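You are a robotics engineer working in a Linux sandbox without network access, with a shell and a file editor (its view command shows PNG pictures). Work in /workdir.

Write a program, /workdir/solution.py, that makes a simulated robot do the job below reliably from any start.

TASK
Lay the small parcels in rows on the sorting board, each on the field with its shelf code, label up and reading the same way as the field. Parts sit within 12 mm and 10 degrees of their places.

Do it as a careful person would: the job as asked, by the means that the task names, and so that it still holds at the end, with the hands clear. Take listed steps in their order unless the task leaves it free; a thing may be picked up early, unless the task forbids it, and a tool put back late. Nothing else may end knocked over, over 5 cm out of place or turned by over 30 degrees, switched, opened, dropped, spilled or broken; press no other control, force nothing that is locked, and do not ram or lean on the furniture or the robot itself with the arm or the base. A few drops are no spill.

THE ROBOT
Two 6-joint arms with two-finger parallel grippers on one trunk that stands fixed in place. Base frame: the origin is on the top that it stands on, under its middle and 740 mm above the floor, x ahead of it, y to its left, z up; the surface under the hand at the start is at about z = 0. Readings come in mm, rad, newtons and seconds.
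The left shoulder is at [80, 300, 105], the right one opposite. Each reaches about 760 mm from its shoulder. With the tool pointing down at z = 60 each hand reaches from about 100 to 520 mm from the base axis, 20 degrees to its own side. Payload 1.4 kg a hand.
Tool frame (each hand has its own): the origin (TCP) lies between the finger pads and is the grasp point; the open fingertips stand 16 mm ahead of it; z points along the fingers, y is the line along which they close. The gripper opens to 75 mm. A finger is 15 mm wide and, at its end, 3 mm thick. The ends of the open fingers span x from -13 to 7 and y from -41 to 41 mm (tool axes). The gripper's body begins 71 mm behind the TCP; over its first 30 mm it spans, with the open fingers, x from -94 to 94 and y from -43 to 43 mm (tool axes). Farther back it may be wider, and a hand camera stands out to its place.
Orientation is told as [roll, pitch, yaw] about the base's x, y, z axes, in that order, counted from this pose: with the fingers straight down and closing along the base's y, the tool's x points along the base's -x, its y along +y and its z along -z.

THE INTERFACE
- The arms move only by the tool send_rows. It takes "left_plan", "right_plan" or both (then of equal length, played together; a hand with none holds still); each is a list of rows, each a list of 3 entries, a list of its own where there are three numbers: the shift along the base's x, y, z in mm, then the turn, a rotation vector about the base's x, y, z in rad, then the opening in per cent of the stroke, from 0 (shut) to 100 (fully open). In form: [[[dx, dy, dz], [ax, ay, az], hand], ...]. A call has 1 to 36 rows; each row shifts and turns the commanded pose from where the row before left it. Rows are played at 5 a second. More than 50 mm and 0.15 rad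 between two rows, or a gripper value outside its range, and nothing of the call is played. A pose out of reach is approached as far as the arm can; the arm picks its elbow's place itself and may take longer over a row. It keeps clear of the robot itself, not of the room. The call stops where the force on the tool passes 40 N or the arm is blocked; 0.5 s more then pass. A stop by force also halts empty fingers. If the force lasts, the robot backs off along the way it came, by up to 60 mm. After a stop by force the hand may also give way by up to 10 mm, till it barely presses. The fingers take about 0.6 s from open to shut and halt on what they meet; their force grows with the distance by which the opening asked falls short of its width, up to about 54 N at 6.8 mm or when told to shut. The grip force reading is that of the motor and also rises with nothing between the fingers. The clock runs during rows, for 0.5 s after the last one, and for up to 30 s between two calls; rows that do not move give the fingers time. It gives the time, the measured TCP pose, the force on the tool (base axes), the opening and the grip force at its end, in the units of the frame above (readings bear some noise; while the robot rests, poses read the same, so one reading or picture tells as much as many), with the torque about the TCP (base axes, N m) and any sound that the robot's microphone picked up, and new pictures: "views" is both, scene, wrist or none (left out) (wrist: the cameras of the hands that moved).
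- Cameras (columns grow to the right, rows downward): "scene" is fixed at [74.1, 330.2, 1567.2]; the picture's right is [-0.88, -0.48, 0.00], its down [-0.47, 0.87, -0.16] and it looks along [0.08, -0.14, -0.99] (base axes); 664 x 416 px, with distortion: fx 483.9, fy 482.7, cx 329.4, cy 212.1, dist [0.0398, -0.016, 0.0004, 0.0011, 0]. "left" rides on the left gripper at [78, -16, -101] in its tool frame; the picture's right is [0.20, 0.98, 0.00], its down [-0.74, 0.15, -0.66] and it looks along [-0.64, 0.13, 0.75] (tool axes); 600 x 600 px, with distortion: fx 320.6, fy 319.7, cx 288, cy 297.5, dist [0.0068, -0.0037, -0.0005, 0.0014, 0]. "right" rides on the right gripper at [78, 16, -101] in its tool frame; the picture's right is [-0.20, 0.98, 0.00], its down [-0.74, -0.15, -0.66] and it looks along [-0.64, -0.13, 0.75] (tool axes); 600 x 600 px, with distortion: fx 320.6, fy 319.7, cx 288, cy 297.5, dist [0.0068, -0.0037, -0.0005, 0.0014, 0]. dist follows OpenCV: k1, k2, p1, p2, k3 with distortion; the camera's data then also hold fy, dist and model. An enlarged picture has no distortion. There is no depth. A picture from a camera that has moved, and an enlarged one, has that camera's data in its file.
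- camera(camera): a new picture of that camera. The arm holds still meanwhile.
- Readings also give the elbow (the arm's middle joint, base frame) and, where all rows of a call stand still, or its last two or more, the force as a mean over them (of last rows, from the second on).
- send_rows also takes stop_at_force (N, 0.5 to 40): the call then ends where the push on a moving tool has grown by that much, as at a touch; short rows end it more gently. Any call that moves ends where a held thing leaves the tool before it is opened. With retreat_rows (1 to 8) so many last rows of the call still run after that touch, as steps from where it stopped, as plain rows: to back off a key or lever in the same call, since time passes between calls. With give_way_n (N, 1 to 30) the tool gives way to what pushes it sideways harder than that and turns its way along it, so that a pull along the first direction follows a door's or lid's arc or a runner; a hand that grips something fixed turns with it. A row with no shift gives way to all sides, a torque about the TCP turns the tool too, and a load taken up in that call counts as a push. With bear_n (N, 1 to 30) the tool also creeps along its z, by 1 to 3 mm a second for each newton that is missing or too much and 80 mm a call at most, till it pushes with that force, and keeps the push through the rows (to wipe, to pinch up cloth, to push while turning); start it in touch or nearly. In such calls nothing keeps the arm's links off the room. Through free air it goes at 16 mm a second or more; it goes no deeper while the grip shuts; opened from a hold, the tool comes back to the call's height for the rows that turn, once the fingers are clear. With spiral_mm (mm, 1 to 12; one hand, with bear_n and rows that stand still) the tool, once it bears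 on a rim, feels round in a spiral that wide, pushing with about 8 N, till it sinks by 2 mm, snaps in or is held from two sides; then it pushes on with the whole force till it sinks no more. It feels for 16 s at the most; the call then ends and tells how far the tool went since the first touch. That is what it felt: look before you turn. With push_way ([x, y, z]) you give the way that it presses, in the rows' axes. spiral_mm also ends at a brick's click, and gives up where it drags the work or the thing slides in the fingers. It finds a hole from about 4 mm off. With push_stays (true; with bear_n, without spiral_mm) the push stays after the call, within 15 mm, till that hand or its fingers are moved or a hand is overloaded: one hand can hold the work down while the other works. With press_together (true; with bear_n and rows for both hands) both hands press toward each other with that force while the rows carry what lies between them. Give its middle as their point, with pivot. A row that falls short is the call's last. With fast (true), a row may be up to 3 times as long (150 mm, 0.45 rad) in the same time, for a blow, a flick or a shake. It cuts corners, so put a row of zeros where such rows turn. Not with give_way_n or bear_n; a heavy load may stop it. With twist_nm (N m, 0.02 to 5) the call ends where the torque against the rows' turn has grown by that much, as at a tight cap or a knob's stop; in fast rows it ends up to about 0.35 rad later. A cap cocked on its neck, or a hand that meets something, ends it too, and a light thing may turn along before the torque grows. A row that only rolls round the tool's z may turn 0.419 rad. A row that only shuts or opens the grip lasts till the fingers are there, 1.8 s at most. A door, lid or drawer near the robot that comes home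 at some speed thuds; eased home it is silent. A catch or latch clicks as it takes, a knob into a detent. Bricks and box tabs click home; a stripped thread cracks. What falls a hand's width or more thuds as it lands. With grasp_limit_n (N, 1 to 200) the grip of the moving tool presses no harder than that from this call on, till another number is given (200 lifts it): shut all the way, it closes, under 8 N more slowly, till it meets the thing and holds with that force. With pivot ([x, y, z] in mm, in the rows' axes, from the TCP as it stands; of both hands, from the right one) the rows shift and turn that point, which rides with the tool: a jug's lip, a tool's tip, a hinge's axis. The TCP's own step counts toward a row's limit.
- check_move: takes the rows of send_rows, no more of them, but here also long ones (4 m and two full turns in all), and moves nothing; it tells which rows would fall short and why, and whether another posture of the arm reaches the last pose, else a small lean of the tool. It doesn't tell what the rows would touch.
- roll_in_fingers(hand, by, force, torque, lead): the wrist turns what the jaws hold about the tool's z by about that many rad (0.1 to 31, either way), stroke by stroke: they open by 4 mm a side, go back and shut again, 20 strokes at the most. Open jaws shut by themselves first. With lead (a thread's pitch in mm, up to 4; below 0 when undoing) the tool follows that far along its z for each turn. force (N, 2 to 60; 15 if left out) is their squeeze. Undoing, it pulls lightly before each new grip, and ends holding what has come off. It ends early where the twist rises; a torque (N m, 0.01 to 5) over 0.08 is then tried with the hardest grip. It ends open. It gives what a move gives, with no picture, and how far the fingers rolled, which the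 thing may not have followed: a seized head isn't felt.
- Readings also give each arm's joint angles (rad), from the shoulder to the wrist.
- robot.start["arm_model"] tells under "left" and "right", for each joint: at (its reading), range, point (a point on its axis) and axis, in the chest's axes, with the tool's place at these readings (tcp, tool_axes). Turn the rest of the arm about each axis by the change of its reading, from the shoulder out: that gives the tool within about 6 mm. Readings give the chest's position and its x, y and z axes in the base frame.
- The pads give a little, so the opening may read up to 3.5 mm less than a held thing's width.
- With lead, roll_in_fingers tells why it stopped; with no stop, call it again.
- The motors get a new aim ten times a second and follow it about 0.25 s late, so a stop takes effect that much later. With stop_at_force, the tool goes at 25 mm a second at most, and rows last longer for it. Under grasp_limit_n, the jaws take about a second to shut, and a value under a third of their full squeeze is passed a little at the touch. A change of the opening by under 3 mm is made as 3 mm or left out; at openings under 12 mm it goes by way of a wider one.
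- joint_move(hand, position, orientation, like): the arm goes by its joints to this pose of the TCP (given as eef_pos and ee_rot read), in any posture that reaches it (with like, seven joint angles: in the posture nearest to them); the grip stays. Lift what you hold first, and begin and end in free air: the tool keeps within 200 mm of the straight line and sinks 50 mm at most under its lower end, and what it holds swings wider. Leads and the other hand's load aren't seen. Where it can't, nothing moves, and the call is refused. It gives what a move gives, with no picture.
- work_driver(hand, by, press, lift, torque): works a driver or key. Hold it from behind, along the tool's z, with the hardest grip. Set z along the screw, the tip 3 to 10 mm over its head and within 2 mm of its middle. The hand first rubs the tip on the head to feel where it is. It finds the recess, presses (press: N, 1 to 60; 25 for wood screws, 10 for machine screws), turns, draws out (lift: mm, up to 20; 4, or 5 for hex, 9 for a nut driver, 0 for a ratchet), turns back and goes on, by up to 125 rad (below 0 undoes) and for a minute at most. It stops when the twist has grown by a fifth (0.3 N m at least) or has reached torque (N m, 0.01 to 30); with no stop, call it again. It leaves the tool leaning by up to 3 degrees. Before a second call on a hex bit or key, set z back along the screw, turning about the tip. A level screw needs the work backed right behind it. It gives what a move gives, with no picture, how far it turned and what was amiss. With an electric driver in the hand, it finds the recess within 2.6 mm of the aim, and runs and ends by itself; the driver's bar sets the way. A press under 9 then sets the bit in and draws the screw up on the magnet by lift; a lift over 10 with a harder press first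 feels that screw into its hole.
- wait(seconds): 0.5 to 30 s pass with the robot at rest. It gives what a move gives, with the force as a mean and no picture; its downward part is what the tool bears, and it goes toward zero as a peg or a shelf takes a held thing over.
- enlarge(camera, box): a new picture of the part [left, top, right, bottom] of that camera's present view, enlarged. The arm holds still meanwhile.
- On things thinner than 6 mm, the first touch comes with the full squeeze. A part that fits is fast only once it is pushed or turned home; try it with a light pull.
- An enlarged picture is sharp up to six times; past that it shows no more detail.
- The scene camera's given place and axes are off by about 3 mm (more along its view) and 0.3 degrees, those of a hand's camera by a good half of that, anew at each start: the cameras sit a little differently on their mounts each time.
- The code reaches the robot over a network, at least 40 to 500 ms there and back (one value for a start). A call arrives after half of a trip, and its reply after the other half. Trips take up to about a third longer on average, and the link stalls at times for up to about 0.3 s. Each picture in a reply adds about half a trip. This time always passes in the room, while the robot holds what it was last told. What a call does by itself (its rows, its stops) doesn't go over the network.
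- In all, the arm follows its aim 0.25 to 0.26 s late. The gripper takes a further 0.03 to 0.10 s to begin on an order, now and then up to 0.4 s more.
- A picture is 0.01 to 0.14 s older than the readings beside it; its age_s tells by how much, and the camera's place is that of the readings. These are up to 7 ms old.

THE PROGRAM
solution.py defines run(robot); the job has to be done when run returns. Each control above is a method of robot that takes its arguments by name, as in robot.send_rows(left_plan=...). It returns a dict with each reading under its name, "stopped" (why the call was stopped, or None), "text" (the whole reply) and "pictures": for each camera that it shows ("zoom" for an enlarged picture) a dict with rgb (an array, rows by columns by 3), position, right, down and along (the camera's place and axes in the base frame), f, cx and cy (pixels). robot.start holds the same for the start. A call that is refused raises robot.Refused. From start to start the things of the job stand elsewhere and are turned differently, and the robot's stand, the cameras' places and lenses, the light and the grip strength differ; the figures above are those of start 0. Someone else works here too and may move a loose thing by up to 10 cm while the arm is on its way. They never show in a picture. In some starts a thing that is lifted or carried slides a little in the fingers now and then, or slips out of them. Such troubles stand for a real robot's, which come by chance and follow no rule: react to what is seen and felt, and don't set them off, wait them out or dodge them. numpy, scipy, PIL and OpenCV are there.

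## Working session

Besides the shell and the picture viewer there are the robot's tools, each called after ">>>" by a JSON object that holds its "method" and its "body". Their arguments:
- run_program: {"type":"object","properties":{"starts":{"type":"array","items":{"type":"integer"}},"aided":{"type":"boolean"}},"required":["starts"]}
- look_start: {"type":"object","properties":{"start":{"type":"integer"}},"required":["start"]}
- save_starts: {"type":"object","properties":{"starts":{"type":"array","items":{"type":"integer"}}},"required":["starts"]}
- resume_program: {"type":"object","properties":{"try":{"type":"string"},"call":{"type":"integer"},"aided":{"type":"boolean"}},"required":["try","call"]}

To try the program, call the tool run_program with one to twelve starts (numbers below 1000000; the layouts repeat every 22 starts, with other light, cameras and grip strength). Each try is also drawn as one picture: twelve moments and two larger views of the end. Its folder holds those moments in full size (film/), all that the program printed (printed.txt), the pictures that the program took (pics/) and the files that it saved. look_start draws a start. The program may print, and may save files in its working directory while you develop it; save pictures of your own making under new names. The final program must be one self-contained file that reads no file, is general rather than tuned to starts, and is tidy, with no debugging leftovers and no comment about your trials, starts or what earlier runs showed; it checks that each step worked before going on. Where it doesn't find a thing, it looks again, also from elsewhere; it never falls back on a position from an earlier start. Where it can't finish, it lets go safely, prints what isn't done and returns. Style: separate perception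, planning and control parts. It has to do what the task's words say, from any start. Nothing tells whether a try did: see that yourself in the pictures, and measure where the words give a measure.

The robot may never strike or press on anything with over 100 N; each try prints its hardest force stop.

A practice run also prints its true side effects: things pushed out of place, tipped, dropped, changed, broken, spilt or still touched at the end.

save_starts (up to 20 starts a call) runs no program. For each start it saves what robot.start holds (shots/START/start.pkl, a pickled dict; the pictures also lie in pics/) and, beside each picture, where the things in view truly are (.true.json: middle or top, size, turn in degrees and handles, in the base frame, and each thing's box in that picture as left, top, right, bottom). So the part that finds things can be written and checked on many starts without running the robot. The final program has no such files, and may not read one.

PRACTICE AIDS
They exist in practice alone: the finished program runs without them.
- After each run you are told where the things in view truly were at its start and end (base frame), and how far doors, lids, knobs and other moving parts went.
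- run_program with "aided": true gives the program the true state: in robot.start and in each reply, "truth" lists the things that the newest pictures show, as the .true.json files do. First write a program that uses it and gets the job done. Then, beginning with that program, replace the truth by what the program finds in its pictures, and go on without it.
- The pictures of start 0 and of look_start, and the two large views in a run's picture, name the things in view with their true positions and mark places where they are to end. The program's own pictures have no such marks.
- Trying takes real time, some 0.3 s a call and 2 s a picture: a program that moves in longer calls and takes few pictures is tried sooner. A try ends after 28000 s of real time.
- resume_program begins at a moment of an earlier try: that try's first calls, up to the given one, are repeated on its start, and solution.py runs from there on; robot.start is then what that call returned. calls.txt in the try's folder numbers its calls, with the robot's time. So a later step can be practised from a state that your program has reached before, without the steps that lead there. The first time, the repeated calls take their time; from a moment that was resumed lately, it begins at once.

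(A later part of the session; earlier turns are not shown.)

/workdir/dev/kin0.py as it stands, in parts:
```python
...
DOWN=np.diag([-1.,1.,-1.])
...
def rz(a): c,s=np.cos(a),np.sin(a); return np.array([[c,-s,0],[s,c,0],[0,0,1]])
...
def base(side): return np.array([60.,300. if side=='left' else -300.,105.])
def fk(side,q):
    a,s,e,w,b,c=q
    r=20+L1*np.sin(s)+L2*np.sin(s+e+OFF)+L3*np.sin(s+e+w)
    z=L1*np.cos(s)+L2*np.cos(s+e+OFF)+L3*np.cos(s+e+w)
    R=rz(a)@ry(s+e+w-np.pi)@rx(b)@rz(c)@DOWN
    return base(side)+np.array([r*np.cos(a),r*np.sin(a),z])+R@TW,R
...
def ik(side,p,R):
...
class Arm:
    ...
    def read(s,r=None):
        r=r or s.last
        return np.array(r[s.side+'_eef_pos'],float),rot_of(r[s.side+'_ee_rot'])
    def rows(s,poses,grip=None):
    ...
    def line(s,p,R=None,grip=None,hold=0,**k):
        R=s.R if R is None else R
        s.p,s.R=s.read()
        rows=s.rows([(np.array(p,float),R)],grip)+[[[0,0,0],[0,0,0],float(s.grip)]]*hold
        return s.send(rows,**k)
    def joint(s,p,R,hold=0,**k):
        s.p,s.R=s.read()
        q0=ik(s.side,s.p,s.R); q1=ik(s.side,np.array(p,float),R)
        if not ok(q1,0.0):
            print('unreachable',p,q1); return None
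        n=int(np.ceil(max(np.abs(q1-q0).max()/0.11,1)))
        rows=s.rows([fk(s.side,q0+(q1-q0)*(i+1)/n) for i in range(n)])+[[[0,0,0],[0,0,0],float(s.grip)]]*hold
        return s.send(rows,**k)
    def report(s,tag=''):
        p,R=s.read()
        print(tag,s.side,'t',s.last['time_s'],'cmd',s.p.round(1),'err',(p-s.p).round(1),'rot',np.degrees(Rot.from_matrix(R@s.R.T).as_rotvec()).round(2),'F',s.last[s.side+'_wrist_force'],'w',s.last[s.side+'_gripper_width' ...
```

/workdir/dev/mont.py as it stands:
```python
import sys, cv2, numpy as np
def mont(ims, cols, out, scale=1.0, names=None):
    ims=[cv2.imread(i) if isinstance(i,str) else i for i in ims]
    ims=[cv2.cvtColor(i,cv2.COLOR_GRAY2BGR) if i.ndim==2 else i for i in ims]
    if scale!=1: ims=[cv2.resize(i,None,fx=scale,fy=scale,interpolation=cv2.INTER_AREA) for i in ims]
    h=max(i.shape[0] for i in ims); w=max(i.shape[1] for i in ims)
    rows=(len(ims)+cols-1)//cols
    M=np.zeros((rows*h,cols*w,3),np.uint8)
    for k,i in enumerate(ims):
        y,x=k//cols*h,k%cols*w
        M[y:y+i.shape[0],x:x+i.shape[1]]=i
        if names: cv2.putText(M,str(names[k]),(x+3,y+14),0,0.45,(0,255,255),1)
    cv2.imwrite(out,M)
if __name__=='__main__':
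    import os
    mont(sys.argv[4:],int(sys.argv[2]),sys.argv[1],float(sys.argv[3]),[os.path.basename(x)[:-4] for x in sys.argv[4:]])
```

>>> {"method": "run_program", "body": {"starts": [0], "aided": true}}

```text
start 0: the program ran to its end; ended at 93 s after 38 calls; force stops 0; side effects: none; picture: runs/005_start0/film.png
truly, at the start (base frame, mm): small parcel middle [418.0, 399.0, 25.0], turned -62.0 degrees; small parcel middle [217.0, -368.0, 21.0], turned 7.0 degrees; small parcel middle [426.0, 589.0, 27.0], turned 100.0 degrees; small parcel middle [352.0, -149.0, 27.0], turned -180.0 degrees; small parcel middle [395.0, 488.0, 23.0], turned -87.0 degrees; small parcel middle [436.0, -230.0, 20.0], turned 88.0 degrees; small parcel middle [174.0, 495.0, 17.0], turned -82.0 degrees; small parcel middle [261.0, 386.0, 27.0], turned 0.0 degrees; small parcel middle [356.0, -363.0, 19.0], turned 129.0 degrees; small parcel middle [118.0, -107.0, 24.0], turned -69.0 degrees; small parcel middle [216.0, 611.0, 16.0], turned -144.0 degrees; small parcel middle [202.0, -235.0, 22.0], turned -116.0 degrees
truly, at the end (base frame, mm): small parcel middle [418.0, 399.0, 25.0], turned -62.0 degrees; small parcel middle [217.0, -368.0, 21.0], turned 7.0 degrees; small parcel middle [426.0, 589.0, 27.0], turned 100.0 degrees; small parcel middle [352.0, -149.0, 27.0], turned -180.0 degrees; small parcel middle [395.0, 488.0, 23.0], turned -87.0 degrees; small parcel middle [436.0, -230.0, 20.0], turned 88.0 degrees; small parcel middle [174.0, 495.0, 17.0], turned -82.0 degrees; small parcel middle [261.0, 386.0, 27.0], turned 0.0 degrees; small parcel middle [356.0, -363.0, 19.0], turned 129.0 degrees; small parcel middle [118.0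, -107.0, 24.0], turned -69.0 degrees; small parcel middle [216.0, 611.0, 16.0], turned -144.0 degrees; small parcel middle [202.0, -235.0, 22.0], turned -116.0 degrees
0, -3.6] w 74.9 0.1
view left t 25.9 cmd [400. 500. 120.] err [-3.2  1.5  1. ] rot [ 0.   -0.11  0.8 ] F [-3.8, -2.4, -0.5] w 74.9 0.0
view left t 28.9 cmd [200. 600. 120.] err [ 3.1 -1.  -1.8] rot [-0.55  0.47 -0.98] F [3.0, 7.1, 2.6] w 74.9 0.2
view left t 30.8 cmd [200. 450. 120.] err [-1.5  2.1  2. ] rot [-0.04 -0.11  0.52] F [1.9, 4.4, 3.5] w 74.9 0.0
view left t 33.3 cmd [390. 300. 120.] err [ 0.6 -0.7  0.2] rot [-0.28 -0.4   0.63] F [2.3, -1.0, 1.1] w 74.9 0.1
view left t 34.7 cmd [390. 150. 120.] err [0.4 0.8 0.1] rot [-0.17  0.   -0.69] F [-6.5, 2.5, -3.3] w 74.9 0.1
view left t 36.0 cmd [390.  50. 100.] err [-0.3 -1.   1.3] rot [0.11 0.11 0.11] F [-9.3, 6.1, -4.6] w 74.9 0.0
view left t 39.3 cmd [390.  50. 100.] err [ 0.4 -1.  -4. ] rot [0.06 0.   0.57] F [5.7, -5.4, 2.7] w 74.9 0.0
view left t 42.6 cmd [250. 150. 120.] err [-0.4 -0.7  2.6] rot [ 0.11 -0.   -0.69] F [0.0, -1.1, 0.4] w 74.9 0.1
view left t 45.1 cmd [250. 150. 120.] err [ 0.4 -1.1 -0.9] rot [ 0.09  0.14 -0.17] F [4.6, -1.7, 2.4] w 74.9 0.0
view left t 49.8 cmd [250. 150. 120.] err [-1.1  3.2 -0.5] rot [0.21 0.3  0.75] F [-1.4, 1.7, -0.9] w 74.9 0.1
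view left t 51.7 cmd [250.  -0. 120.] err [ 1.6 -0.5  3.2] rot [-0.38 -0.26 -0.06] F [-3.6, 6.4, -4.3] w 74.9 0.1
view left t 55.0 cmd [250.   0. 120.] err [-0.8 -2.1 -3.5] rot [ 0.17  0.29 -0.63] F [-1.7, 0.7, -1.2] w 74.9 0.0
view left t 56.1 cmd [250.   0.  70.] err [0.1 0.3 1.7] rot [-0.11  0.11  0.11] F [1.6, -2.7, 1.7] w 74.9 0.1
 left t 57.5 cmd [330. 100. 130.] err [-0.8  0.3 -4.6] rot [0.11 0.29 0.4 ] F [-1.9, 0.4, -2.1] w 74.9 0.1
 right t 67.2 cmd [ 330. -110.  140.] err [-1.3 -1.   2.1] rot [-0.   -0.   -1.38] F [-3.0, -1.2, -0.5] w 74.9 0.1
 right t 69.5 cmd [ 230. -100.  140.] err [ 0.5  1.  -2.2] rot [-0.26  0.63  0.77] F [1.7, -0.3, 1.1] w 74.9 0.1
 left t 72.7 cmd [330. 100. 130.] err [2.2 0.6 3.5] rot [-0.4   0.17  0.34] F [5.6, -5.5, 2.6] w 74.9 0.0
 right t 74.9 cmd [ 330. -110.  140.] err [-2.   0.7 -0.6] rot [ 0.52 -0.7  -0.25] F [-5.5, 0.0, -2.8] w 74.9 0.1
view right t 78.2 cmd [ 300. -200.  120.] err [0.6 1.2 0.7] rot [ 0.63 -0.28  0.63] F [-2.1, -0.1, -1.3] w 74.9 0.1
view right t 81.4 cmd [ 300. -200.  120.] err [ 0.3 -2.3 -0.8] rot [-0.01 -0.11 -1.26] F [5.4, 1.4, 2.0] w 74.9 0.0
view right t 90.2 cmd [ 300. -350.  120.] err [ 1.3  0.7 -1. ] rot [-0.03  0.4   1.26] F [1.6, 0.0, 0.5] w 74.9 0.1
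view right t 93.3 cmd [ 400. -350.  120.] err [-2.1 -1.   0.8] rot [ 0.06 -0.17 -1.32] F [-5.0, 0.4, -2.0] w 74.9 0.0
```

```bash
cd /workdir; ls runs/005_start0/pics | grep png | tr '\n' ' '; R=runs/005_start0/pics; python3 dev/mont.py tmp/a.png 2 1 $(ls $R/*_right.png | tail -7 | head -4)
```

```text
000_left.png 000_right.png 000_scene.png 004_scene.png 005_zoom.png 006_zoom.png 007_zoom.png 008_zoom.png 009_zoom.png 010_zoom.png 011_zoom.png 012_zoom.png 013_left.png 014_left.png 016_left.png 018_left.png 019_left.png 021_left.png 022_left.png 023_left.png 025_left.png 026_left.png 027_left.png 029_left.png 030_left.png 032_left.png 033_left.png 035_left.png 036_left.png 039_right.png 040_right.png 043_right.png 044_right.png 046_right.png 049_right.png 050_right.png 
```

View /workdir/tmp/a.png

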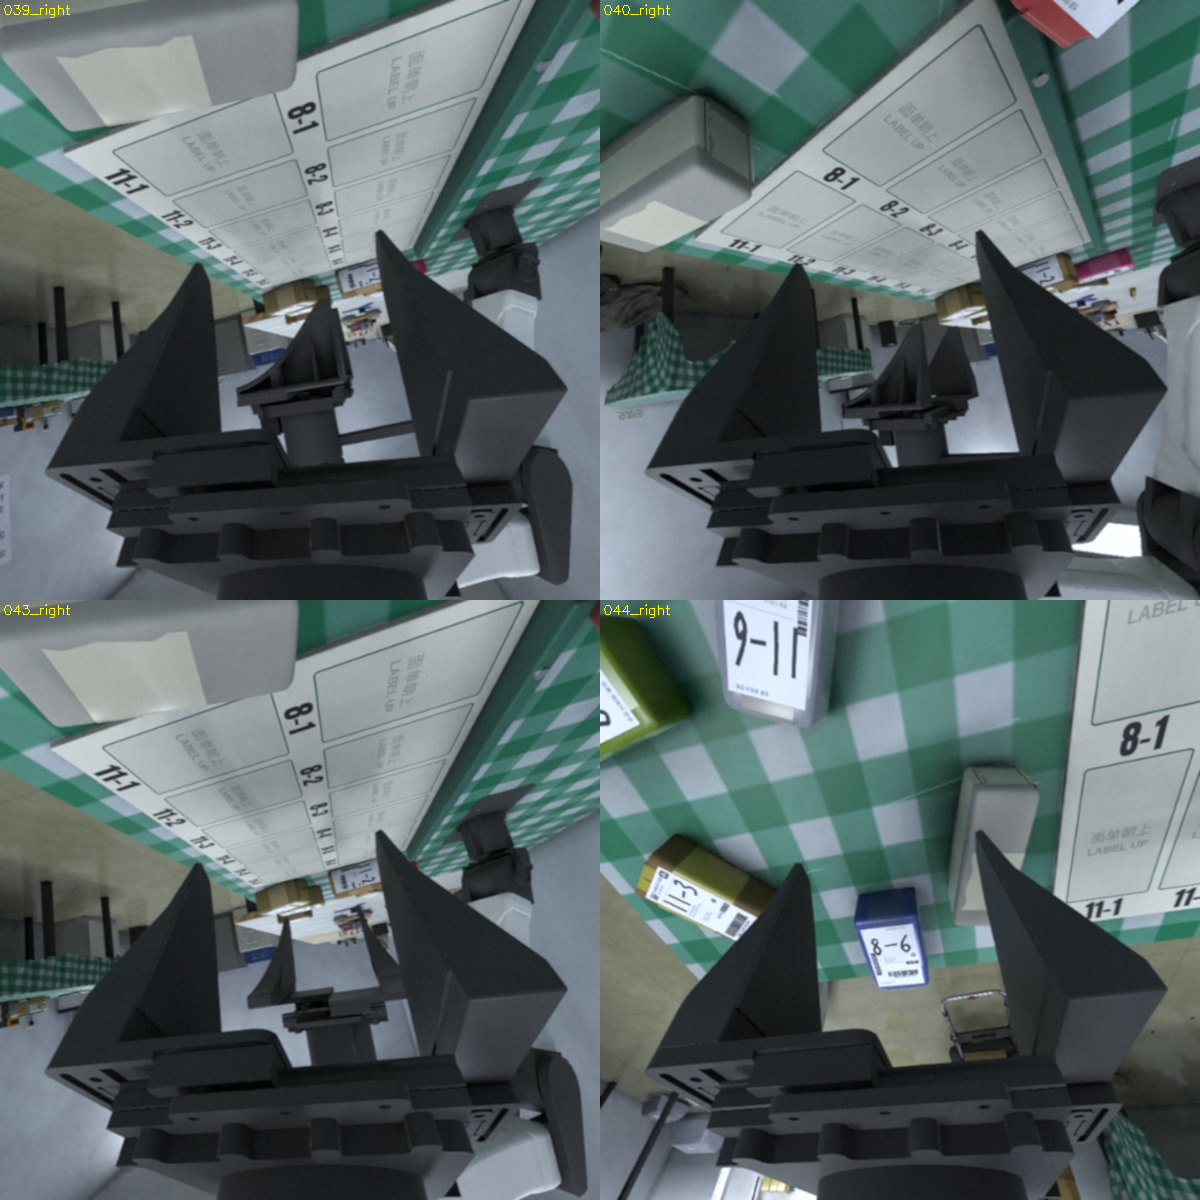

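```bash
cd /workdir; sed -n 26,40p runs/005_start0/calls.txt
cat > dev/exp1.py <<'EOF'

import pickle, time
def run(robot):
    L,Rr=Arm(robot,'left'),Arm(robot,'right')
    log=[]
    def keep(tag,r): log.append((tag,r))
    L.report(); keep('l',L.last)
    keep('z',robot.enlarge(camera='right',box=[220,280,420,480]))
    L.joint([330,100,130],DOWN); L.report(); keep('l',L.last)
    keep('z',robot.enlarge(camera='right',box=[220,280,420,480]))
    L.joint([330,100,130],rz(-1.57)@DOWN,); L.line(L.read()[0],grip=66,hold=3,views='wrist'); L.report(); keep('l',L.last)
    keep('z',robot.enlarge(camera='right',box=[220,280,420,480]))
    L.line(L.read()[0],grip=0,hold=5,views='wrist'); L.report(); keep('l',L.last)
    keep('z',robot.enlarge(camera='right',box=[220,280,420,480]))
    pickle.dump(log,open('log.pkl','wb'))
EOF
cat dev/kin0.py dev/exp1.py > solution.py
```

```text
26 55.0 s send_rows
27 56.1 s send_rows
28 57.5 s send_rows
29 65.4 s send_rows
30 67.2 s send_rows
31 69.5 s send_rows
32 72.7 s send_rows
33 74.9 s send_rows
34 78.2 s send_rows
35 81.4 s send_rows
36 89.2 s send_rows
37 90.2 s send_rows
38 93.3 s send_rows
```

>>> {"method": "resume_program", "body": {"try": "runs/005_start0", "call": 33}}

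```text
start 0: the program ran to its end; ended at 85 s after 8 calls; force stops 0; side effects: none; picture: runs/006_start0/film.png
truly, at the start (base frame, mm): small parcel middle [418.0, 399.0, 25.0], turned -62.0 degrees; small parcel middle [217.0, -368.0, 21.0], turned 7.0 degrees; small parcel middle [426.0, 589.0, 27.0], turned 100.0 degrees; small parcel middle [352.0, -149.0, 27.0], turned -180.0 degrees; small parcel middle [395.0, 488.0, 23.0], turned -87.0 degrees; small parcel middle [436.0, -230.0, 20.0], turned 88.0 degrees; small parcel middle [174.0, 495.0, 17.0], turned -82.0 degrees; small parcel middle [261.0, 386.0, 27.0], turned 0.0 degrees; small parcel middle [356.0, -363.0, 19.0], turned 129.0 degrees; small parcel middle [118.0, -107.0, 24.0], turned -69.0 degrees; small parcel middle [216.0, 611.0, 16.0], turned -144.0 degrees; small parcel middle [202.0, -235.0, 22.0], turned -116.0 degrees
truly, at the end (base frame, mm): small parcel middle [418.0, 399.0, 25.0], turned -62.0 degrees; small parcel middle [217.0, -368.0, 21.0], turned 7.0 degrees; small parcel middle [426.0, 589.0, 27.0], turned 100.0 degrees; small parcel middle [352.0, -149.0, 27.0], turned -180.0 degrees; small parcel middle [395.0, 488.0, 23.0], turned -87.0 degrees; small parcel middle [436.0, -230.0, 20.0], turned 88.0 degrees; small parcel middle [174.0, 495.0, 17.0], turned -82.0 degrees; small parcel middle [261.0, 386.0, 27.0], turned 0.0 degrees; small parcel middle [118.0, -107.0, 24.0], turned -69.0 degrees; small parcel middle [216.0, 611.0, 16.0], turned -144.0 degrees; small parcel middle [202.0, -235.0, 22.0], turned -116.0 degrees
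 left t 74.9 cmd [331.4 100.1 133.3] err [0. 0. 0.] rot [0. 0. 0.] F [0.3, 0.8, 0.4] w 74.9 0.0
 left t 78.4 cmd [330. 100. 130.] err [-1.9  0.5  1.4] rot [-0.17  0.   -1.03] F [-7.4, 4.1, -4.6] w 74.9 0.0
 left t 83.1 cmd [332.5  99.1 128.8] err [-0.2  0.8  0. ] rot [ 0.    0.11 -0.23] F [1.6, -1.1, 0.7] w 50.0 0.1
 left t 85.2 cmd [332.3  99.9 128.8] err [-0.1 -0.1 -0.1] rot [-0.11 -0.23 -0.23] F [1.4, -0.6, -0.2] w 0.0 40.9
```

```bash
cd /workdir; R=$(ls -d runs/006*); ls $R/pics | grep png | tr '\n' ' ';  python3 dev/mont.py tmp/a.png 2 1 $(ls $R/pics/*_zoom.png | tail -4)
```

```text
044_right.png 045_zoom.png 048_zoom.png 050_left.png 051_zoom.png 052_left.png 054_zoom.png 
```

View /workdir/tmp/a.png

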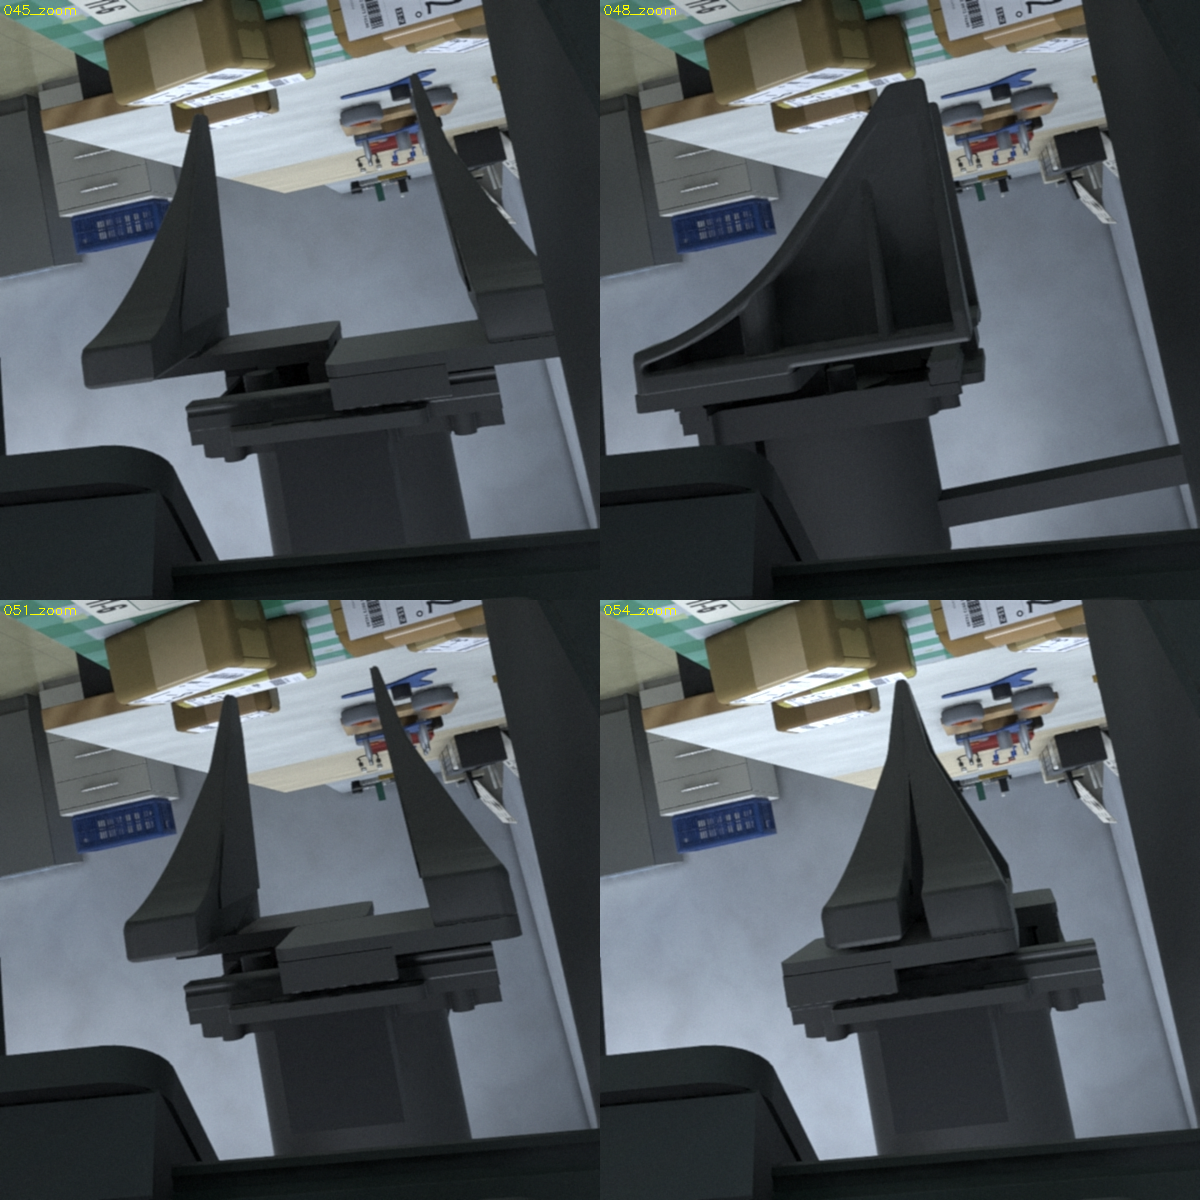

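```bash
cd /workdir; cat > dev/v0.py <<'EOF'
import numpy as np, cv2, pickle
from scipy.spatial.transform import Rotation as Rot
class View:
    def __init__(s,p):
        s.rgb=p['rgb']; s.c=np.array(p['position'],float)
        M=np.array([p['right'],p['down'],p['along']],float)
        u,_,vt=np.linalg.svd(M); s.M=u@vt
        s.f=np.array([p['f'],p.get('fy',p['f'])]); s.pp=np.array([p['cx'],p['cy']])
        s.dist=np.array(p.get('dist',np.zeros(5)),float)
    def project(s,P):
        q=(P-s.c)@s.M.T
        z=np.maximum(q[...,2],1e-3)
        x,y=q[...,0]/z,q[...,1]/z
        r2=np.minimum(x*x+y*y,3.0); k1,k2,p1,p2,k3=s.dist
        g=1+r2*(k1+r2*(k2+r2*k3))
        return np.stack([(x*g+2*p1*x*y+p2*(r2+2*x*x))*s.f[0]+s.pp[0],(y*g+p1*(r2+2*y*y)+2*p2*x*y)*s.f[1]+s.pp[1]],-1)
    def sample(s,P,img=None):
        uv=s.project(P).astype(np.float32); img=s.rgb if img is None else img
        h,w=img.shape[:2]
        ok=(uv[...,0]>1)&(uv[...,0]<w-2)&(uv[...,1]>1)&(uv[...,1]<h-2)
        return cv2.remap(img,uv[...,0],uv[...,1],cv2.INTER_LINEAR),ok
def grid(x0,x1,y0,y1,z,st=1.):
    X,Y=np.meshgrid(np.arange(x0,x1,st),np.arange(y0,y1,st),indexing='ij')
    return np.stack([X,Y,np.full_like(X,z)],-1)
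EOF
python3 - <<'EOF'
import sys; sys.path.insert(0,'/workdir/dev')
from v0 import *
from mont import mont
log=pickle.load(open('/workdir/runs/005_start0/log.pkl','rb'))
G=grid(-50,560,-500,750,0)
out=np.zeros(G.shape,np.uint8)
for tag,r in log:
    if tag in('scene','zoom'):
        v=View(r['pictures'][tag]); im,ok=v.sample(G); out[ok]=im[ok]
cv2.imwrite('/workdir/tmp/ortho0.png',out[...,::-1])
EOF
```

```text
(no output)
```

View /workdir/tmp/ortho0.png

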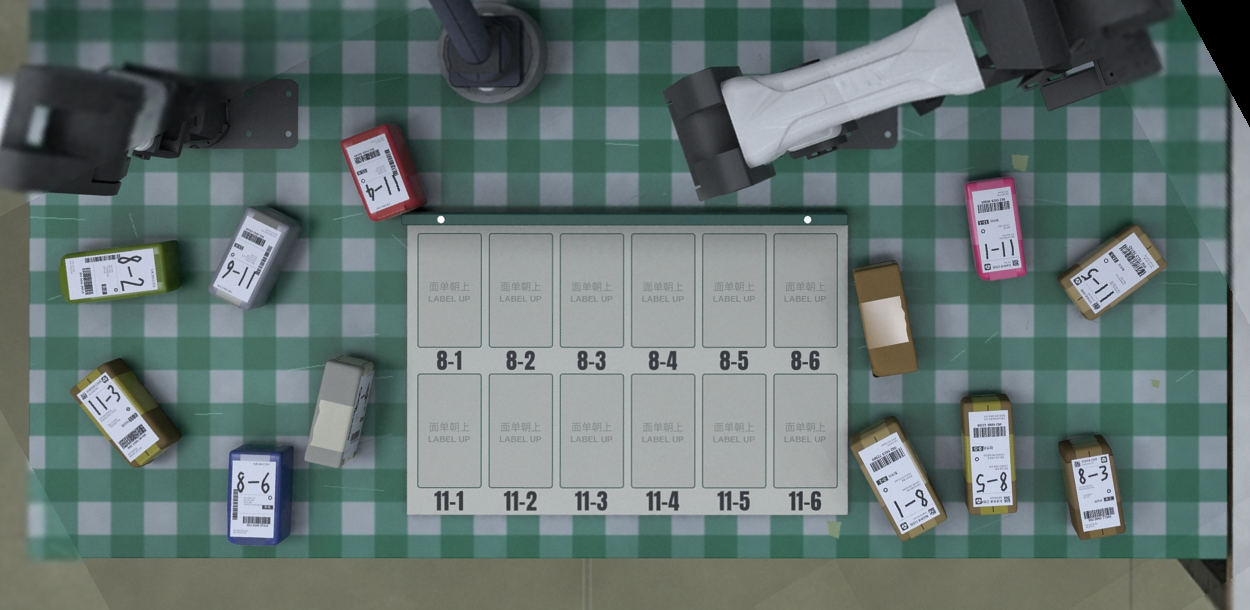

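```bash
cd /workdir; python3 - <<'EOF'
import sys; sys.path.insert(0,'/workdir/dev')
from v0 import *
from mont import mont
ims=[]
for i in (2,5,10,11):
    s=pickle.load(open(f'/workdir/shots/{i}/start.pkl','rb'))
    G=grid(-400,600,-1000,1200,0,2.0)
    im,ok=View(s['pictures']['scene']).sample(G); im=im[...,::-1].copy()
    for x in range(-400,600,100): cv2.line(im,(0,(x+400)//2),(12,(x+400)//2),(0,0,255)); cv2.putText(im,str(x),(14,(x+400)//2+4),0,0.35,(0,0,255))
    for y in range(-1000,1200,200): cv2.line(im,((y+1000)//2,0),((y+1000)//2,12),(0,0,255)); cv2.putText(im,str(y),((y+1000)//2,24),0,0.35,(0,0,255))
    ims.append(im)
mont(ims,2,'/workdir/tmp/a.png',0.75)
EOF
```

```text
(no output)
```

View /workdir/tmp/a.png

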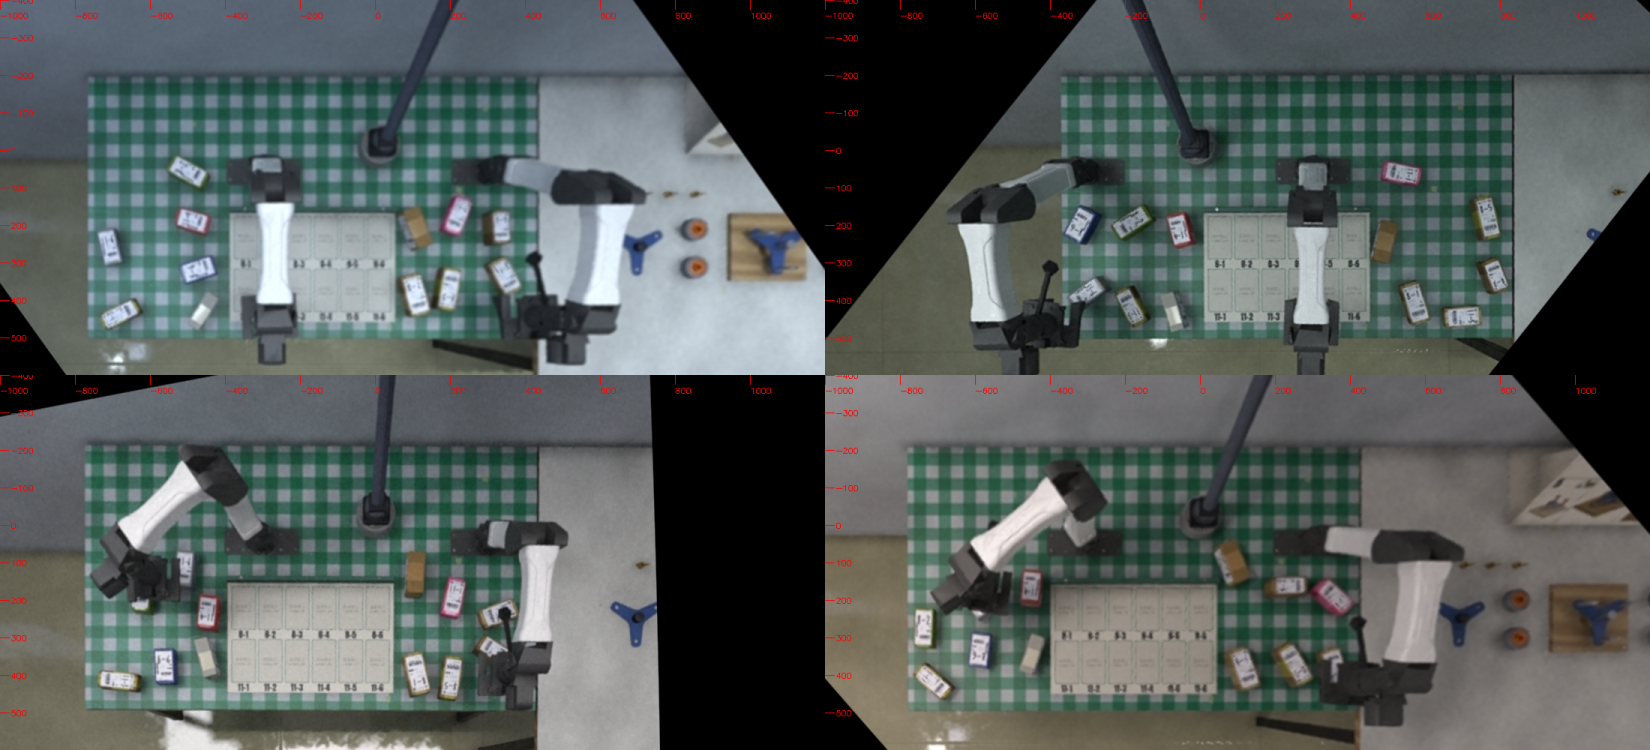

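```bash
cd /workdir; cat > dev/exp2.py <<'EOF'

import pickle, time
def tiles(v, G, res):
    # cover the projected region with zoom boxes
    uv=v.project(G.reshape(-1,3)); h,w=v.rgb.shape[:2]
    uv=uv[(uv[:,0]>=0)&(uv[:,0]<w)&(uv[:,1]>=0)&(uv[:,1]<h)]
    zoom=min(6,v.c[2]/v.f[0]/res)
    tw,th=w/zoom,h/zoom
    out=[]
    y0,y1=uv[:,1].min(),uv[:,1].max()
    ny=int(np.ceil((y1-y0)/(th-6)))
    for i in range(ny):
        a,b=y0+(y1-y0)*i/ny,y0+(y1-y0)*(i+1)/ny
        s=uv[(uv[:,1]>=a-2)&(uv[:,1]<=b+2),0]
        nx=int(np.ceil((s.max()-s.min())/(tw-6)))
        for j in range(nx):
            cx=s.min()+(s.max()-s.min())*(j+.5)/nx; cy=(a+b)/2
            l=np.clip(cx-tw/2,0,w-tw); t=np.clip(cy-th/2,0,h-th)
            out.append([float(l),float(t),float(l+tw),float(t+th)])
    return out
def run(robot):
    t0=time.time()
    L,Rr=Arm(robot,'left'),Arm(robot,'right')
    log=[]
    def keep(tag,r): log.append((tag,r))
    truth=[t for t in robot.start['truth'] if 'parcel' in t['name']]
    keep('start',robot.start)
    plans={}
    for A,m in ((L,1),(Rr,-1)):
        q0=ik(A.side,A.p,A.R); q1=np.array([m*2.0,-0.1,1.65,1.4,0,0])
        n=20
        plans[A.side+'_plan']=A.rows([fk(A.side,q0+(q1-q0)*(i+1)/n) for i in range(n)])
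    n=max(len(p) for p in plans.values())
    for p in plans.values(): p+=[[[0,0,0],[0,0,0],100]]*(n-len(p))
    r=robot.send_rows(**plans,views='scene'); L.last=Rr.last=r; L.report(); Rr.report(); print(r['stopped'])
    keep('scene',r)
    yc=(max(t['centre'][1] for t in truth)+min(t['centre'][1] for t in truth))/2
    v=View(r['pictures']['scene'])
    for box in tiles(v,grid(-20,520,yc-640,yc+640,0,10.),0.75):
        keep('zoom',robot.enlarge(camera='scene',box=box))
    print('survey',len(log),time.time()-t0)
    for A,ks in ((L,(7,4,2)),(Rr,(3,8,11))):
        for k in ks:
            t=truth[k]; c=np.array(t['centre'],float)
            d=c-base(A.side); az=np.arctan2(d[1],d[0]); r=np.clip(np.hypot(d[0],d[1]),200,420)
            yaw=np.radians(t['yaw']+90); yaw=az+(yaw-az+np.pi/2)%np.pi-np.pi/2
            p=base(A.side)+[r*np.cos(az),r*np.sin(az),10]
            if A.joint(p,rz(yaw)@DOWN,views='wrist'): A.report('view'); keep(A.side,A.last)
        m=1 if A is L else -1
        for p,yaw in (([240,m*120,110],0),([380,m*120,110],0)):
            if A.joint(p,rz(yaw)@DOWN,views='wrist'): A.report('view'); keep(A.side,A.last)
        if A is L: A.joint([300,400,130],DOWN)
    print('all',time.time()-t0)
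    pickle.dump(log,open('log.pkl','wb'))
EOF
cat dev/kin0.py dev/v0.py dev/exp2.py > solution.py
```

```text
(no output)
```

>>> {"method": "run_program", "body": {"starts": [2,5,10,15], "aided": true}}

```text
start 2: the program ran to its end; ended at 38 s after 21 calls; force stops 0; side effects: none; picture: runs/007_start2/film.png
truly, at the start (base frame, mm): small parcel middle [388.0, 89.0, 25.0], turned 105.0 degrees; small parcel middle [70.0, -497.0, 21.0], turned 151.0 degrees; small parcel middle [214.0, 305.0, 27.0], turned 93.0 degrees; small parcel middle [429.0, -457.0, 27.0], turned -76.0 degrees; small parcel middle [373.0, 177.0, 23.0], turned -100.0 degrees; small parcel middle [323.0, -471.0, 20.0], turned -162.0 degrees; small parcel middle [180.0, 205.0, 17.0], turned 68.0 degrees; small parcel middle [216.0, 93.0, 27.0], turned 83.0 degrees; small parcel middle [439.0, -675.0, 19.0], turned -153.0 degrees; small parcel middle [198.0, -486.0, 24.0], turned 164.0 degrees; small parcel middle [339.0, 330.0, 16.0], turned 118.0 degrees; small parcel middle [264.0, -701.0, 22.0], turned 104.0 degrees; star plate middle [275.0, 695.0, 11.0], turned 90.0 degrees
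truly, at the end (base frame, mm): small parcel middle [388.0, 89.0, 25.0], turned 105.0 degrees; small parcel middle [70.0, -497.0, 21.0], turned 151.0 degrees; small parcel middle [214.0, 305.0, 27.0], turned 93.0 degrees; small parcel middle [429.0, -457.0, 27.0], turned -76.0 degrees; small parcel middle [373.0, 177.0, 23.0], turned -100.0 degrees; small parcel middle [323.0, -471.0, 20.0], turned -162.0 degrees; small parcel middle [180.0, 205.0, 17.0], turned 68.0 degrees; small parcel middle [216.0, 93.0, 27.0], turned 83.0 degrees; small parcel middle [439.0, -675.0, 19.0], turned -153.0 degrees; small parcel middle [198.0, -486.0, 24.0], turned 164.0 degrees; small parcel middle [339.0, 330.0, 16.0], turned 118.0 degrees; small parcel middle [264.0, -701.0, 22.0], turned 104.0 degrees; star plate middle [275.0, 695.0, 11.0], turned 90.0 degrees; trolley wheel middle [315.0, 835.0, 14.0], turned 90.0 degrees
 left t 4.6 cmd [-39.8 518.1 188.5] err [ 0.6  2.5 -0.8] rot [-0.09 -0.16 -0.14] F [-1.3, 5.6, 2.8] w 75.0 0.0
 right t 4.6 cmd [ -39.8 -518.1  188.5] err [ 1.7 -1.8 -0.1] rot [ 0.08 -0.04  0.17] F [1.7, 1.2, -1.9] w 75.0 0.1
None
survey 12 12.799784660339355
view left t 12.9 cmd [216.  93. 115.] err [ 0.7 -1.5  1.9] rot [-0.31 -0.19  0.41] F [-2.4, 3.7, -0.8] w 75.0 0.0
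view left t 14.6 cmd [373. 177. 115.] err [-1.2 -1.1 -1. ] rot [ 0.23 -0.33  0.09] F [-6.9, 2.1, -3.0] w 75.0 0.1
view left t 16.6 cmd [259.9 306.5 115. ] err [ 1.4 -0.1  0.4] rot [ 0.14  0.7  -0.31] F [1.2, -1.2, -0.6] w 75.0 0.2
view left t 18.7 cmd [240. 120. 110.] err [-2.7  1.4 -0.4] rot [-0.17 -0.    0.23] F [-3.1, 4.5, -4.3] w 75.0 0.0
view left t 20.9 cmd [380. 120. 110.] err [ 2.3 -0.4  0.1] rot [-0.11 -0.17 -0.11] F [-9.2, 3.9, -3.3] w 75.0 0.1
view right t 29.9 cmd [ 429. -457.  115.] err [-3.2  2.9  1.5] rot [ 0.05 -0.22 -0.54] F [5.8, -3.1, 2.0] w 75.0 0.0
unreachable [ 358.55616336 -595.40517483  115.        ] [-0.81000918  0.87940099  0.60052895  1.66166272 -0.         -0.28954825]
view right t 32.0 cmd [ 250.4 -674.3  115. ] err [ 2.9 -0.6  0.5] rot [-0.64 -0.04  0.21] F [-0.1, 0.6, 0.4] w 75.0 0.1
view right t 36.4 cmd [ 240. -120.  110.] err [ 0.2 -2.4 -3.2] rot [0.69 0.17 0.23] F [-0.8, -0.8, -1.1] w 75.0 0.1
view right t 38.4 cmd [ 380. -120.  110.] err [-2.4  2.9  2.8] rot [ 0.11 -0.11 -0.11] F [4.6, 2.9, 1.7] w 75.0 0.1
all 47.39509296417236

start 5: the program ran to its end; ended at 33 s after 19 calls; force stops 0; side effects: none; picture: runs/007_start5/film.png
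truly, at the start (base frame, mm): small parcel middle [408.0, 561.0, 25.0], turned 107.0 degrees; small parcel middle [198.0, -169.0, 21.0], turned 33.0 degrees; small parcel middle [339.0, 766.0, 27.0], turned -68.0 degrees; small parcel middle [428.0, -61.0, 27.0], turned -122.0 degrees; small parcel middle [189.0, 748.0, 23.0], turned 103.0 degrees; small parcel middle [202.0, -303.0, 20.0], turned -119.0 degrees; small parcel middle [72.0, 531.0, 17.0], turned -11.0 degrees; small parcel middle [250.0, 485.0, 27.0], turned -146.0 degrees; small parcel middle [416.0, -174.0, 19.0], turned -62.0 degrees; small parcel middle [218.0, -44.0, 24.0], turned -75.0 degrees; small parcel middle [445.0, 689.0, 16.0], turned 4.0 degrees; small parcel middle [381.0, -286.0, 22.0], turned 36.0 degrees
truly, at the end (base frame, mm): small parcel middle [408.0, 561.0, 25.0], turned 107.0 degrees; small parcel middle [198.0, -169.0, 21.0], turned 33.0 degrees; small parcel middle [339.0, 766.0, 27.0], turned -68.0 degrees; small parcel middle [428.0, -61.0, 27.0], turned -122.0 degrees; small parcel middle [189.0, 748.0, 23.0], turned 103.0 degrees; small parcel middle [202.0, -303.0, 20.0], turned -119.0 degrees; small parcel middle [72.0, 531.0, 17.0], turned -11.0 degrees; small parcel middle [250.0, 485.0, 27.0], turned -146.0 degrees; small parcel middle [416.0, -174.0, 19.0], turned -62.0 degrees; small parcel middle [218.0, -44.0, 24.0], turned -75.0 degrees; small parcel middle [445.0, 689.0, 16.0], turned 4.0 degrees; small parcel middle [381.0, -286.0, 22.0], turned 36.0 degrees
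 left t 4.6 cmd [-39.8 518.1 188.5] err [ 0.9 -0.  -0.6] rot [-0.19 -0.09 -0.29] F [-1.2, 3.9, 4.0] w 75.0 0.1
 right t 4.6 cmd [ -39.8 -518.1  188.5] err [-0.5 -2.   0.2] rot [ 0.08 -0.04  0.52] F [-1.3, -1.1, 2.4] w 75.0 0.1
None
survey 12 14.362180948257446
view left t 9.0 cmd [250. 485. 115.] err [-1.3  0.5  2.9] rot [ 0.32 -0.06 -0.07] F [-2.3, -2.4, -0.2] w 75.0 0.1
unreachable [176.21553179 703.60122667 115.        ] [ 1.20351777  0.73294987  0.86187944  1.54676334 -0.         -0.97662497]
unreachable [275.74696447 660.35156073 115.        ] [ 0.97308317  0.82422059  0.70133506  1.61603701 -0.         -0.58911073]
view left t 15.7 cmd [240. 120. 110.] err [ 0.3  1.1 -1.6] rot [0.29 0.17 0.92] F [-2.2, 2.8, -2.2] w 75.0 0.0
view left t 17.5 cmd [380. 120. 110.] err [-1.5 -1.7 -1.4] rot [ 0.17 -0.4  -0.52] F [-8.0, 2.1, -3.3] w 75.0 0.0
unreachable [412.23376618 -71.23948338 115.        ] [ 0.48531958  0.71646864  0.89005887  1.53506514 -0.         -1.04382494]
view right t 24.8 cmd [ 416. -174.  115.] err [-1.3  2.3  0.7] rot [ 0.54 -0.17 -0.9 ] F [-7.1, -2.0, -2.5] w 75.0 0.0
view right t 29.4 cmd [ 381. -286.  115.] err [ 1.5  0.9 -1.9] rot [-0.08  1.08  0.66] F [4.4, 0.6, 0.8] w 75.0 0.2
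view right t 31.4 cmd [ 240. -120.  110.] err [ 0.5 -1.7  1.8] rot [ 0.29 -0.17 -0.63] F [4.5, 1.9, 1.9] w 75.0 0.1
view right t 33.3 cmd [ 380. -120.  110.] err [-1.9  1.1 -1.4] rot [ 0.12 -0.17  0.29] F [-7.8, -3.3, -3.3] w 75.0 0.0
all 45.764877796173096

start 10: the program ran to its end; ended at 39 s after 20 calls; force stops 0; side effects: none; picture: runs/007_start10/film.png
truly, at the start (base frame, mm): small parcel middle [415.0, 107.0, 25.0], turned -77.0 degrees; small parcel middle [203.0, -607.0, 21.0], turned 87.0 degrees; small parcel middle [356.0, 306.0, 27.0], turned -33.0 degrees; small parcel middle [376.0, -438.0, 27.0], turned -86.0 degrees; small parcel middle [425.0, 197.0, 23.0], turned -98.0 degrees; small parcel middle [396.0, -547.0, 20.0], turned 92.0 degrees; small parcel middle [213.0, 205.0, 17.0], turned 78.0 degrees; small parcel middle [156.0, 103.0, 27.0], turned 0.0 degrees; small parcel middle [434.0, -669.0, 19.0], turned -5.0 degrees; small parcel middle [258.0, -434.0, 24.0], turned -96.0 degrees; small parcel middle [254.0, 323.0, 16.0], turned 21.0 degrees; small parcel middle [145.0, -496.0, 22.0], turned 84.0 degrees; star plate middle [275.0, 695.0, 11.0], turned 90.0 degrees
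truly, at the end (base frame, mm): small parcel middle [415.0, 107.0, 25.0], turned -77.0 degrees; small parcel middle [203.0, -607.0, 21.0], turned 87.0 degrees; small parcel middle [356.0, 306.0, 27.0], turned -33.0 degrees; small parcel middle [376.0, -438.0, 27.0], turned -86.0 degrees; small parcel middle [425.0, 197.0, 23.0], turned -98.0 degrees; small parcel middle [396.0, -547.0, 20.0], turned 92.0 degrees; small parcel middle [213.0, 205.0, 17.0], turned 78.0 degrees; small parcel middle [156.0, 103.0, 27.0], turned 0.0 degrees; small parcel middle [434.0, -669.0, 19.0], turned -5.0 degrees; small parcel middle [258.0, -434.0, 24.0], turned -96.0 degrees; small parcel middle [254.0, 323.0, 16.0], turned 21.0 degrees; small parcel middle [145.0, -496.0, 22.0], turned 84.0 degrees; star plate middle [275.0, 695.0, 11.0], turned 90.0 degrees
 left t 4.6 cmd [-39.8 518.1 188.5] err [-0.9  0.5 -2. ] rot [-0.04 -0.14  0.21] F [-1.0, 4.6, 2.9] w 75.0 0.1
 right t 4.6 cmd [ -39.8 -518.1  188.5] err [ 1.2 -0.4 -1.4] rot [ 0.14 -0.06  0.57] F [1.0, 1.2, -1.4] w 75.0 0.1
None
survey 11 14.208526849746704
view left t 13.1 cmd [156. 103. 115.] err [ 2.5 -0.9  3.5] rot [-0.52 -0.06  0.28] F [0.9, -0.6, 1.2] w 75.0 0.1
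view left t 17.4 cmd [425. 197. 115.] err [-2.   1.   0.8] rot [ 0.11 -0.02 -1.  ] F [-4.5, 2.5, -1.9] w 75.0 0.1
view left t 20.9 cmd [356. 306. 115.] err [ 0.1 -1.8 -2.6] rot [-0.36  0.71 -0.11] F [4.7, 0.5, 2.0] w 75.0 0.0
view left t 23.2 cmd [240. 120. 110.] err [ 0.9 -1.3  1.6] rot [-0.69 -0.12  1.03] F [2.2, -1.6, -1.5] w 75.0 0.1
view left t 25.1 cmd [380. 120. 110.] err [-2.8  0.  -0.4] rot [-0.23 -0.17 -0.23] F [-7.9, 2.8, -3.9] w 75.0 0.0
view right t 31.1 cmd [ 376. -438.  115.] err [ 0.5 -0.2  2.3] rot [ 0.19 -0.28 -1.02] F [-6.7, 2.3, -3.5] w 75.0 0.1
unreachable [ 358.97663061 -594.97961683  115.        ] [-0.85417528  0.77489055  0.78905414  1.57764796 -0.         -0.80388751]
view right t 33.2 cmd [ 145. -496.  115.] err [-1.3  2.7  1.3] rot [-0.06  0.52  0.44] F [2.0, -1.9, 1.4] w 75.0 0.1
view right t 37.1 cmd [ 240. -120.  110.] err [-1.3 -3.6 -2.8] rot [ 0.06 -0.11  0.4 ] F [-2.7, -3.1, -1.5] w 75.0 0.1
view right t 39.0 cmd [ 380. -120.  110.] err [ 0.1  2.9 -1.2] rot [ 0.11 -0.92 -0.4 ] F [-8.8, -3.3, -3.0] w 75.0 0.1
all 51.06483864784241

start 15: the program ran to its end; ended at 51 s after 21 calls; force stops 0; side effects: none; picture: runs/007_start15/film.png
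truly, at the start (base frame, mm): small parcel middle [415.0, 309.0, 25.0], turned 97.0 degrees; small parcel middle [426.0, -508.0, 21.0], turned -7.0 degrees; small parcel middle [205.0, 532.0, 27.0], turned -34.0 degrees; small parcel middle [379.0, -228.0, 27.0], turned -83.0 degrees; small parcel middle [375.0, 393.0, 23.0], turned -103.0 degrees; small parcel middle [247.0, -333.0, 20.0], turned -103.0 degrees; small parcel middle [208.0, 371.0, 17.0], turned 68.0 degrees; small parcel middle [178.0, 281.0, 27.0], turned 0.0 degrees; small parcel middle [306.0, -452.0, 19.0], turned 123.0 degrees; small parcel middle [441.0, -324.0, 24.0], turned 0.0 degrees; small parcel middle [365.0, 533.0, 16.0], turned -92.0 degrees; small parcel middle [197.0, -488.0, 22.0], turned -180.0 degrees
truly, at the end (base frame, mm): small parcel middle [415.0, 309.0, 25.0], turned 97.0 degrees; small parcel middle [426.0, -508.0, 21.0], turned -7.0 degrees; small parcel middle [205.0, 532.0, 27.0], turned -34.0 degrees; small parcel middle [379.0, -228.0, 27.0], turned -83.0 degrees; small parcel middle [375.0, 393.0, 23.0], turned -103.0 degrees; small parcel middle [247.0, -333.0, 20.0], turned -103.0 degrees; small parcel middle [208.0, 371.0, 17.0], turned 68.0 degrees; small parcel middle [178.0, 281.0, 27.0], turned 0.0 degrees; small parcel middle [441.0, -324.0, 24.0], turned 0.0 degrees; small parcel middle [365.0, 533.0, 16.0], turned -92.0 degrees; small parcel middle [197.0, -488.0, 22.0], turned -180.0 degrees
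 left t 4.6 cmd [-39.8 518.1 188.5] err [ 2.4  2.3 -0.4] rot [-0.08 -0.04 -0.29] F [-1.0, 4.9, 4.7] w 75.1 0.0
 right t 4.6 cmd [ -39.8 -518.1  188.5] err [ 0.4 -1.1 -1.1] rot [ 0.08 -0.04  0.06] F [-0.6, -2.2, 0.4] w 75.1 0.0
None
survey 10 12.13014841079712
view left t 15.9 cmd [257.5 268.2 115. ] err [-1.5 -2.3  1. ] rot [-0.11 -0.    0.5 ] F [-1.1, 0.5, -2.3] w 75.1 0.1
view left t 19.6 cmd [375. 393. 115.] err [-1.1 -0.8  0.6] rot [ 0.24 -0.23 -0.81] F [4.4, 0.7, 0.6] w 75.1 0.0
view left t 23.4 cmd [205. 532. 115.] err [ 0.4 -0.  -1.1] rot [-0.33  0.22  0.09] F [2.6, 2.8, 1.0] w 75.1 0.0
view left t 27.3 cmd [240. 120. 110.] err [-0.4 -1.   1. ] rot [-0.29 -0.12  0.29] F [3.1, -1.7, 0.4] w 75.1 0.1
view left t 29.1 cmd [380. 120. 110.] err [-0.5 -0.2  0. ] rot [-0.23 -0.17 -0.  ] F [-6.1, 2.8, -2.4] w 75.1 0.0
view right t 36.1 cmd [ 379. -228.  115.] err [-1.8  0.3  2. ] rot [ 0.19 -0.15 -0.12] F [0.1, -0.9, 1.2] w 75.1 0.0
view right t 38.8 cmd [ 306. -452.  115.] err [ 2.2  2.9 -2. ] rot [-0.25  0.18 -0.11] F [5.0, -1.1, 2.7] w 75.1 0.1
view right t 45.1 cmd [ 197. -488.  115.] err [-0.1 -2.4 -0.1] rot [-0.17  0.17  0.56] F [0.0, 0.7, -0.5] w 75.1 0.0
view right t 49.1 cmd [ 240. -120.  110.] err [-2.  -0.2  0.5] rot [ 0.17 -0.   -0.63] F [2.6, 0.4, 1.0] w 75.1 0.0
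view right t 51.0 cmd [ 380. -120.  110.] err [-0.6  0.8  1.1] rot [-0.   -0.34 -0.11] F [-7.6, -3.6, -3.8] w 75.1 0.1
all 60.60216212272644
```

```bash
cd /workdir; ls -la --time-style=full-iso runs/*/printed.txt | tail -4; grep -h -E "survey|all" runs/00[7-9]*/printed.txt runs/01*/printed.txt
```

```text
-rw-r--r-- 1 agent agent 1452 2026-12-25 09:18:57.547216516 +0000 runs/007_start10/printed.txt
-rw-r--r-- 1 agent agent 1436 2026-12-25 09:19:06.995216968 +0000 runs/007_start15/printed.txt
-rw-r--r-- 1 agent agent 1454 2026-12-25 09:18:52.335216267 +0000 runs/007_start2/printed.txt
-rw-r--r-- 1 agent agent 1474 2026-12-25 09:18:51.991216251 +0000 runs/007_start5/printed.txt
survey 11 14.208526849746704
all 51.06483864784241
survey 10 12.13014841079712
all 60.60216212272644
survey 12 12.799784660339355
all 47.39509296417236
survey 12 14.362180948257446
all 45.764877796173096grep: runs/01*/printed.txt: No such file or directory
```

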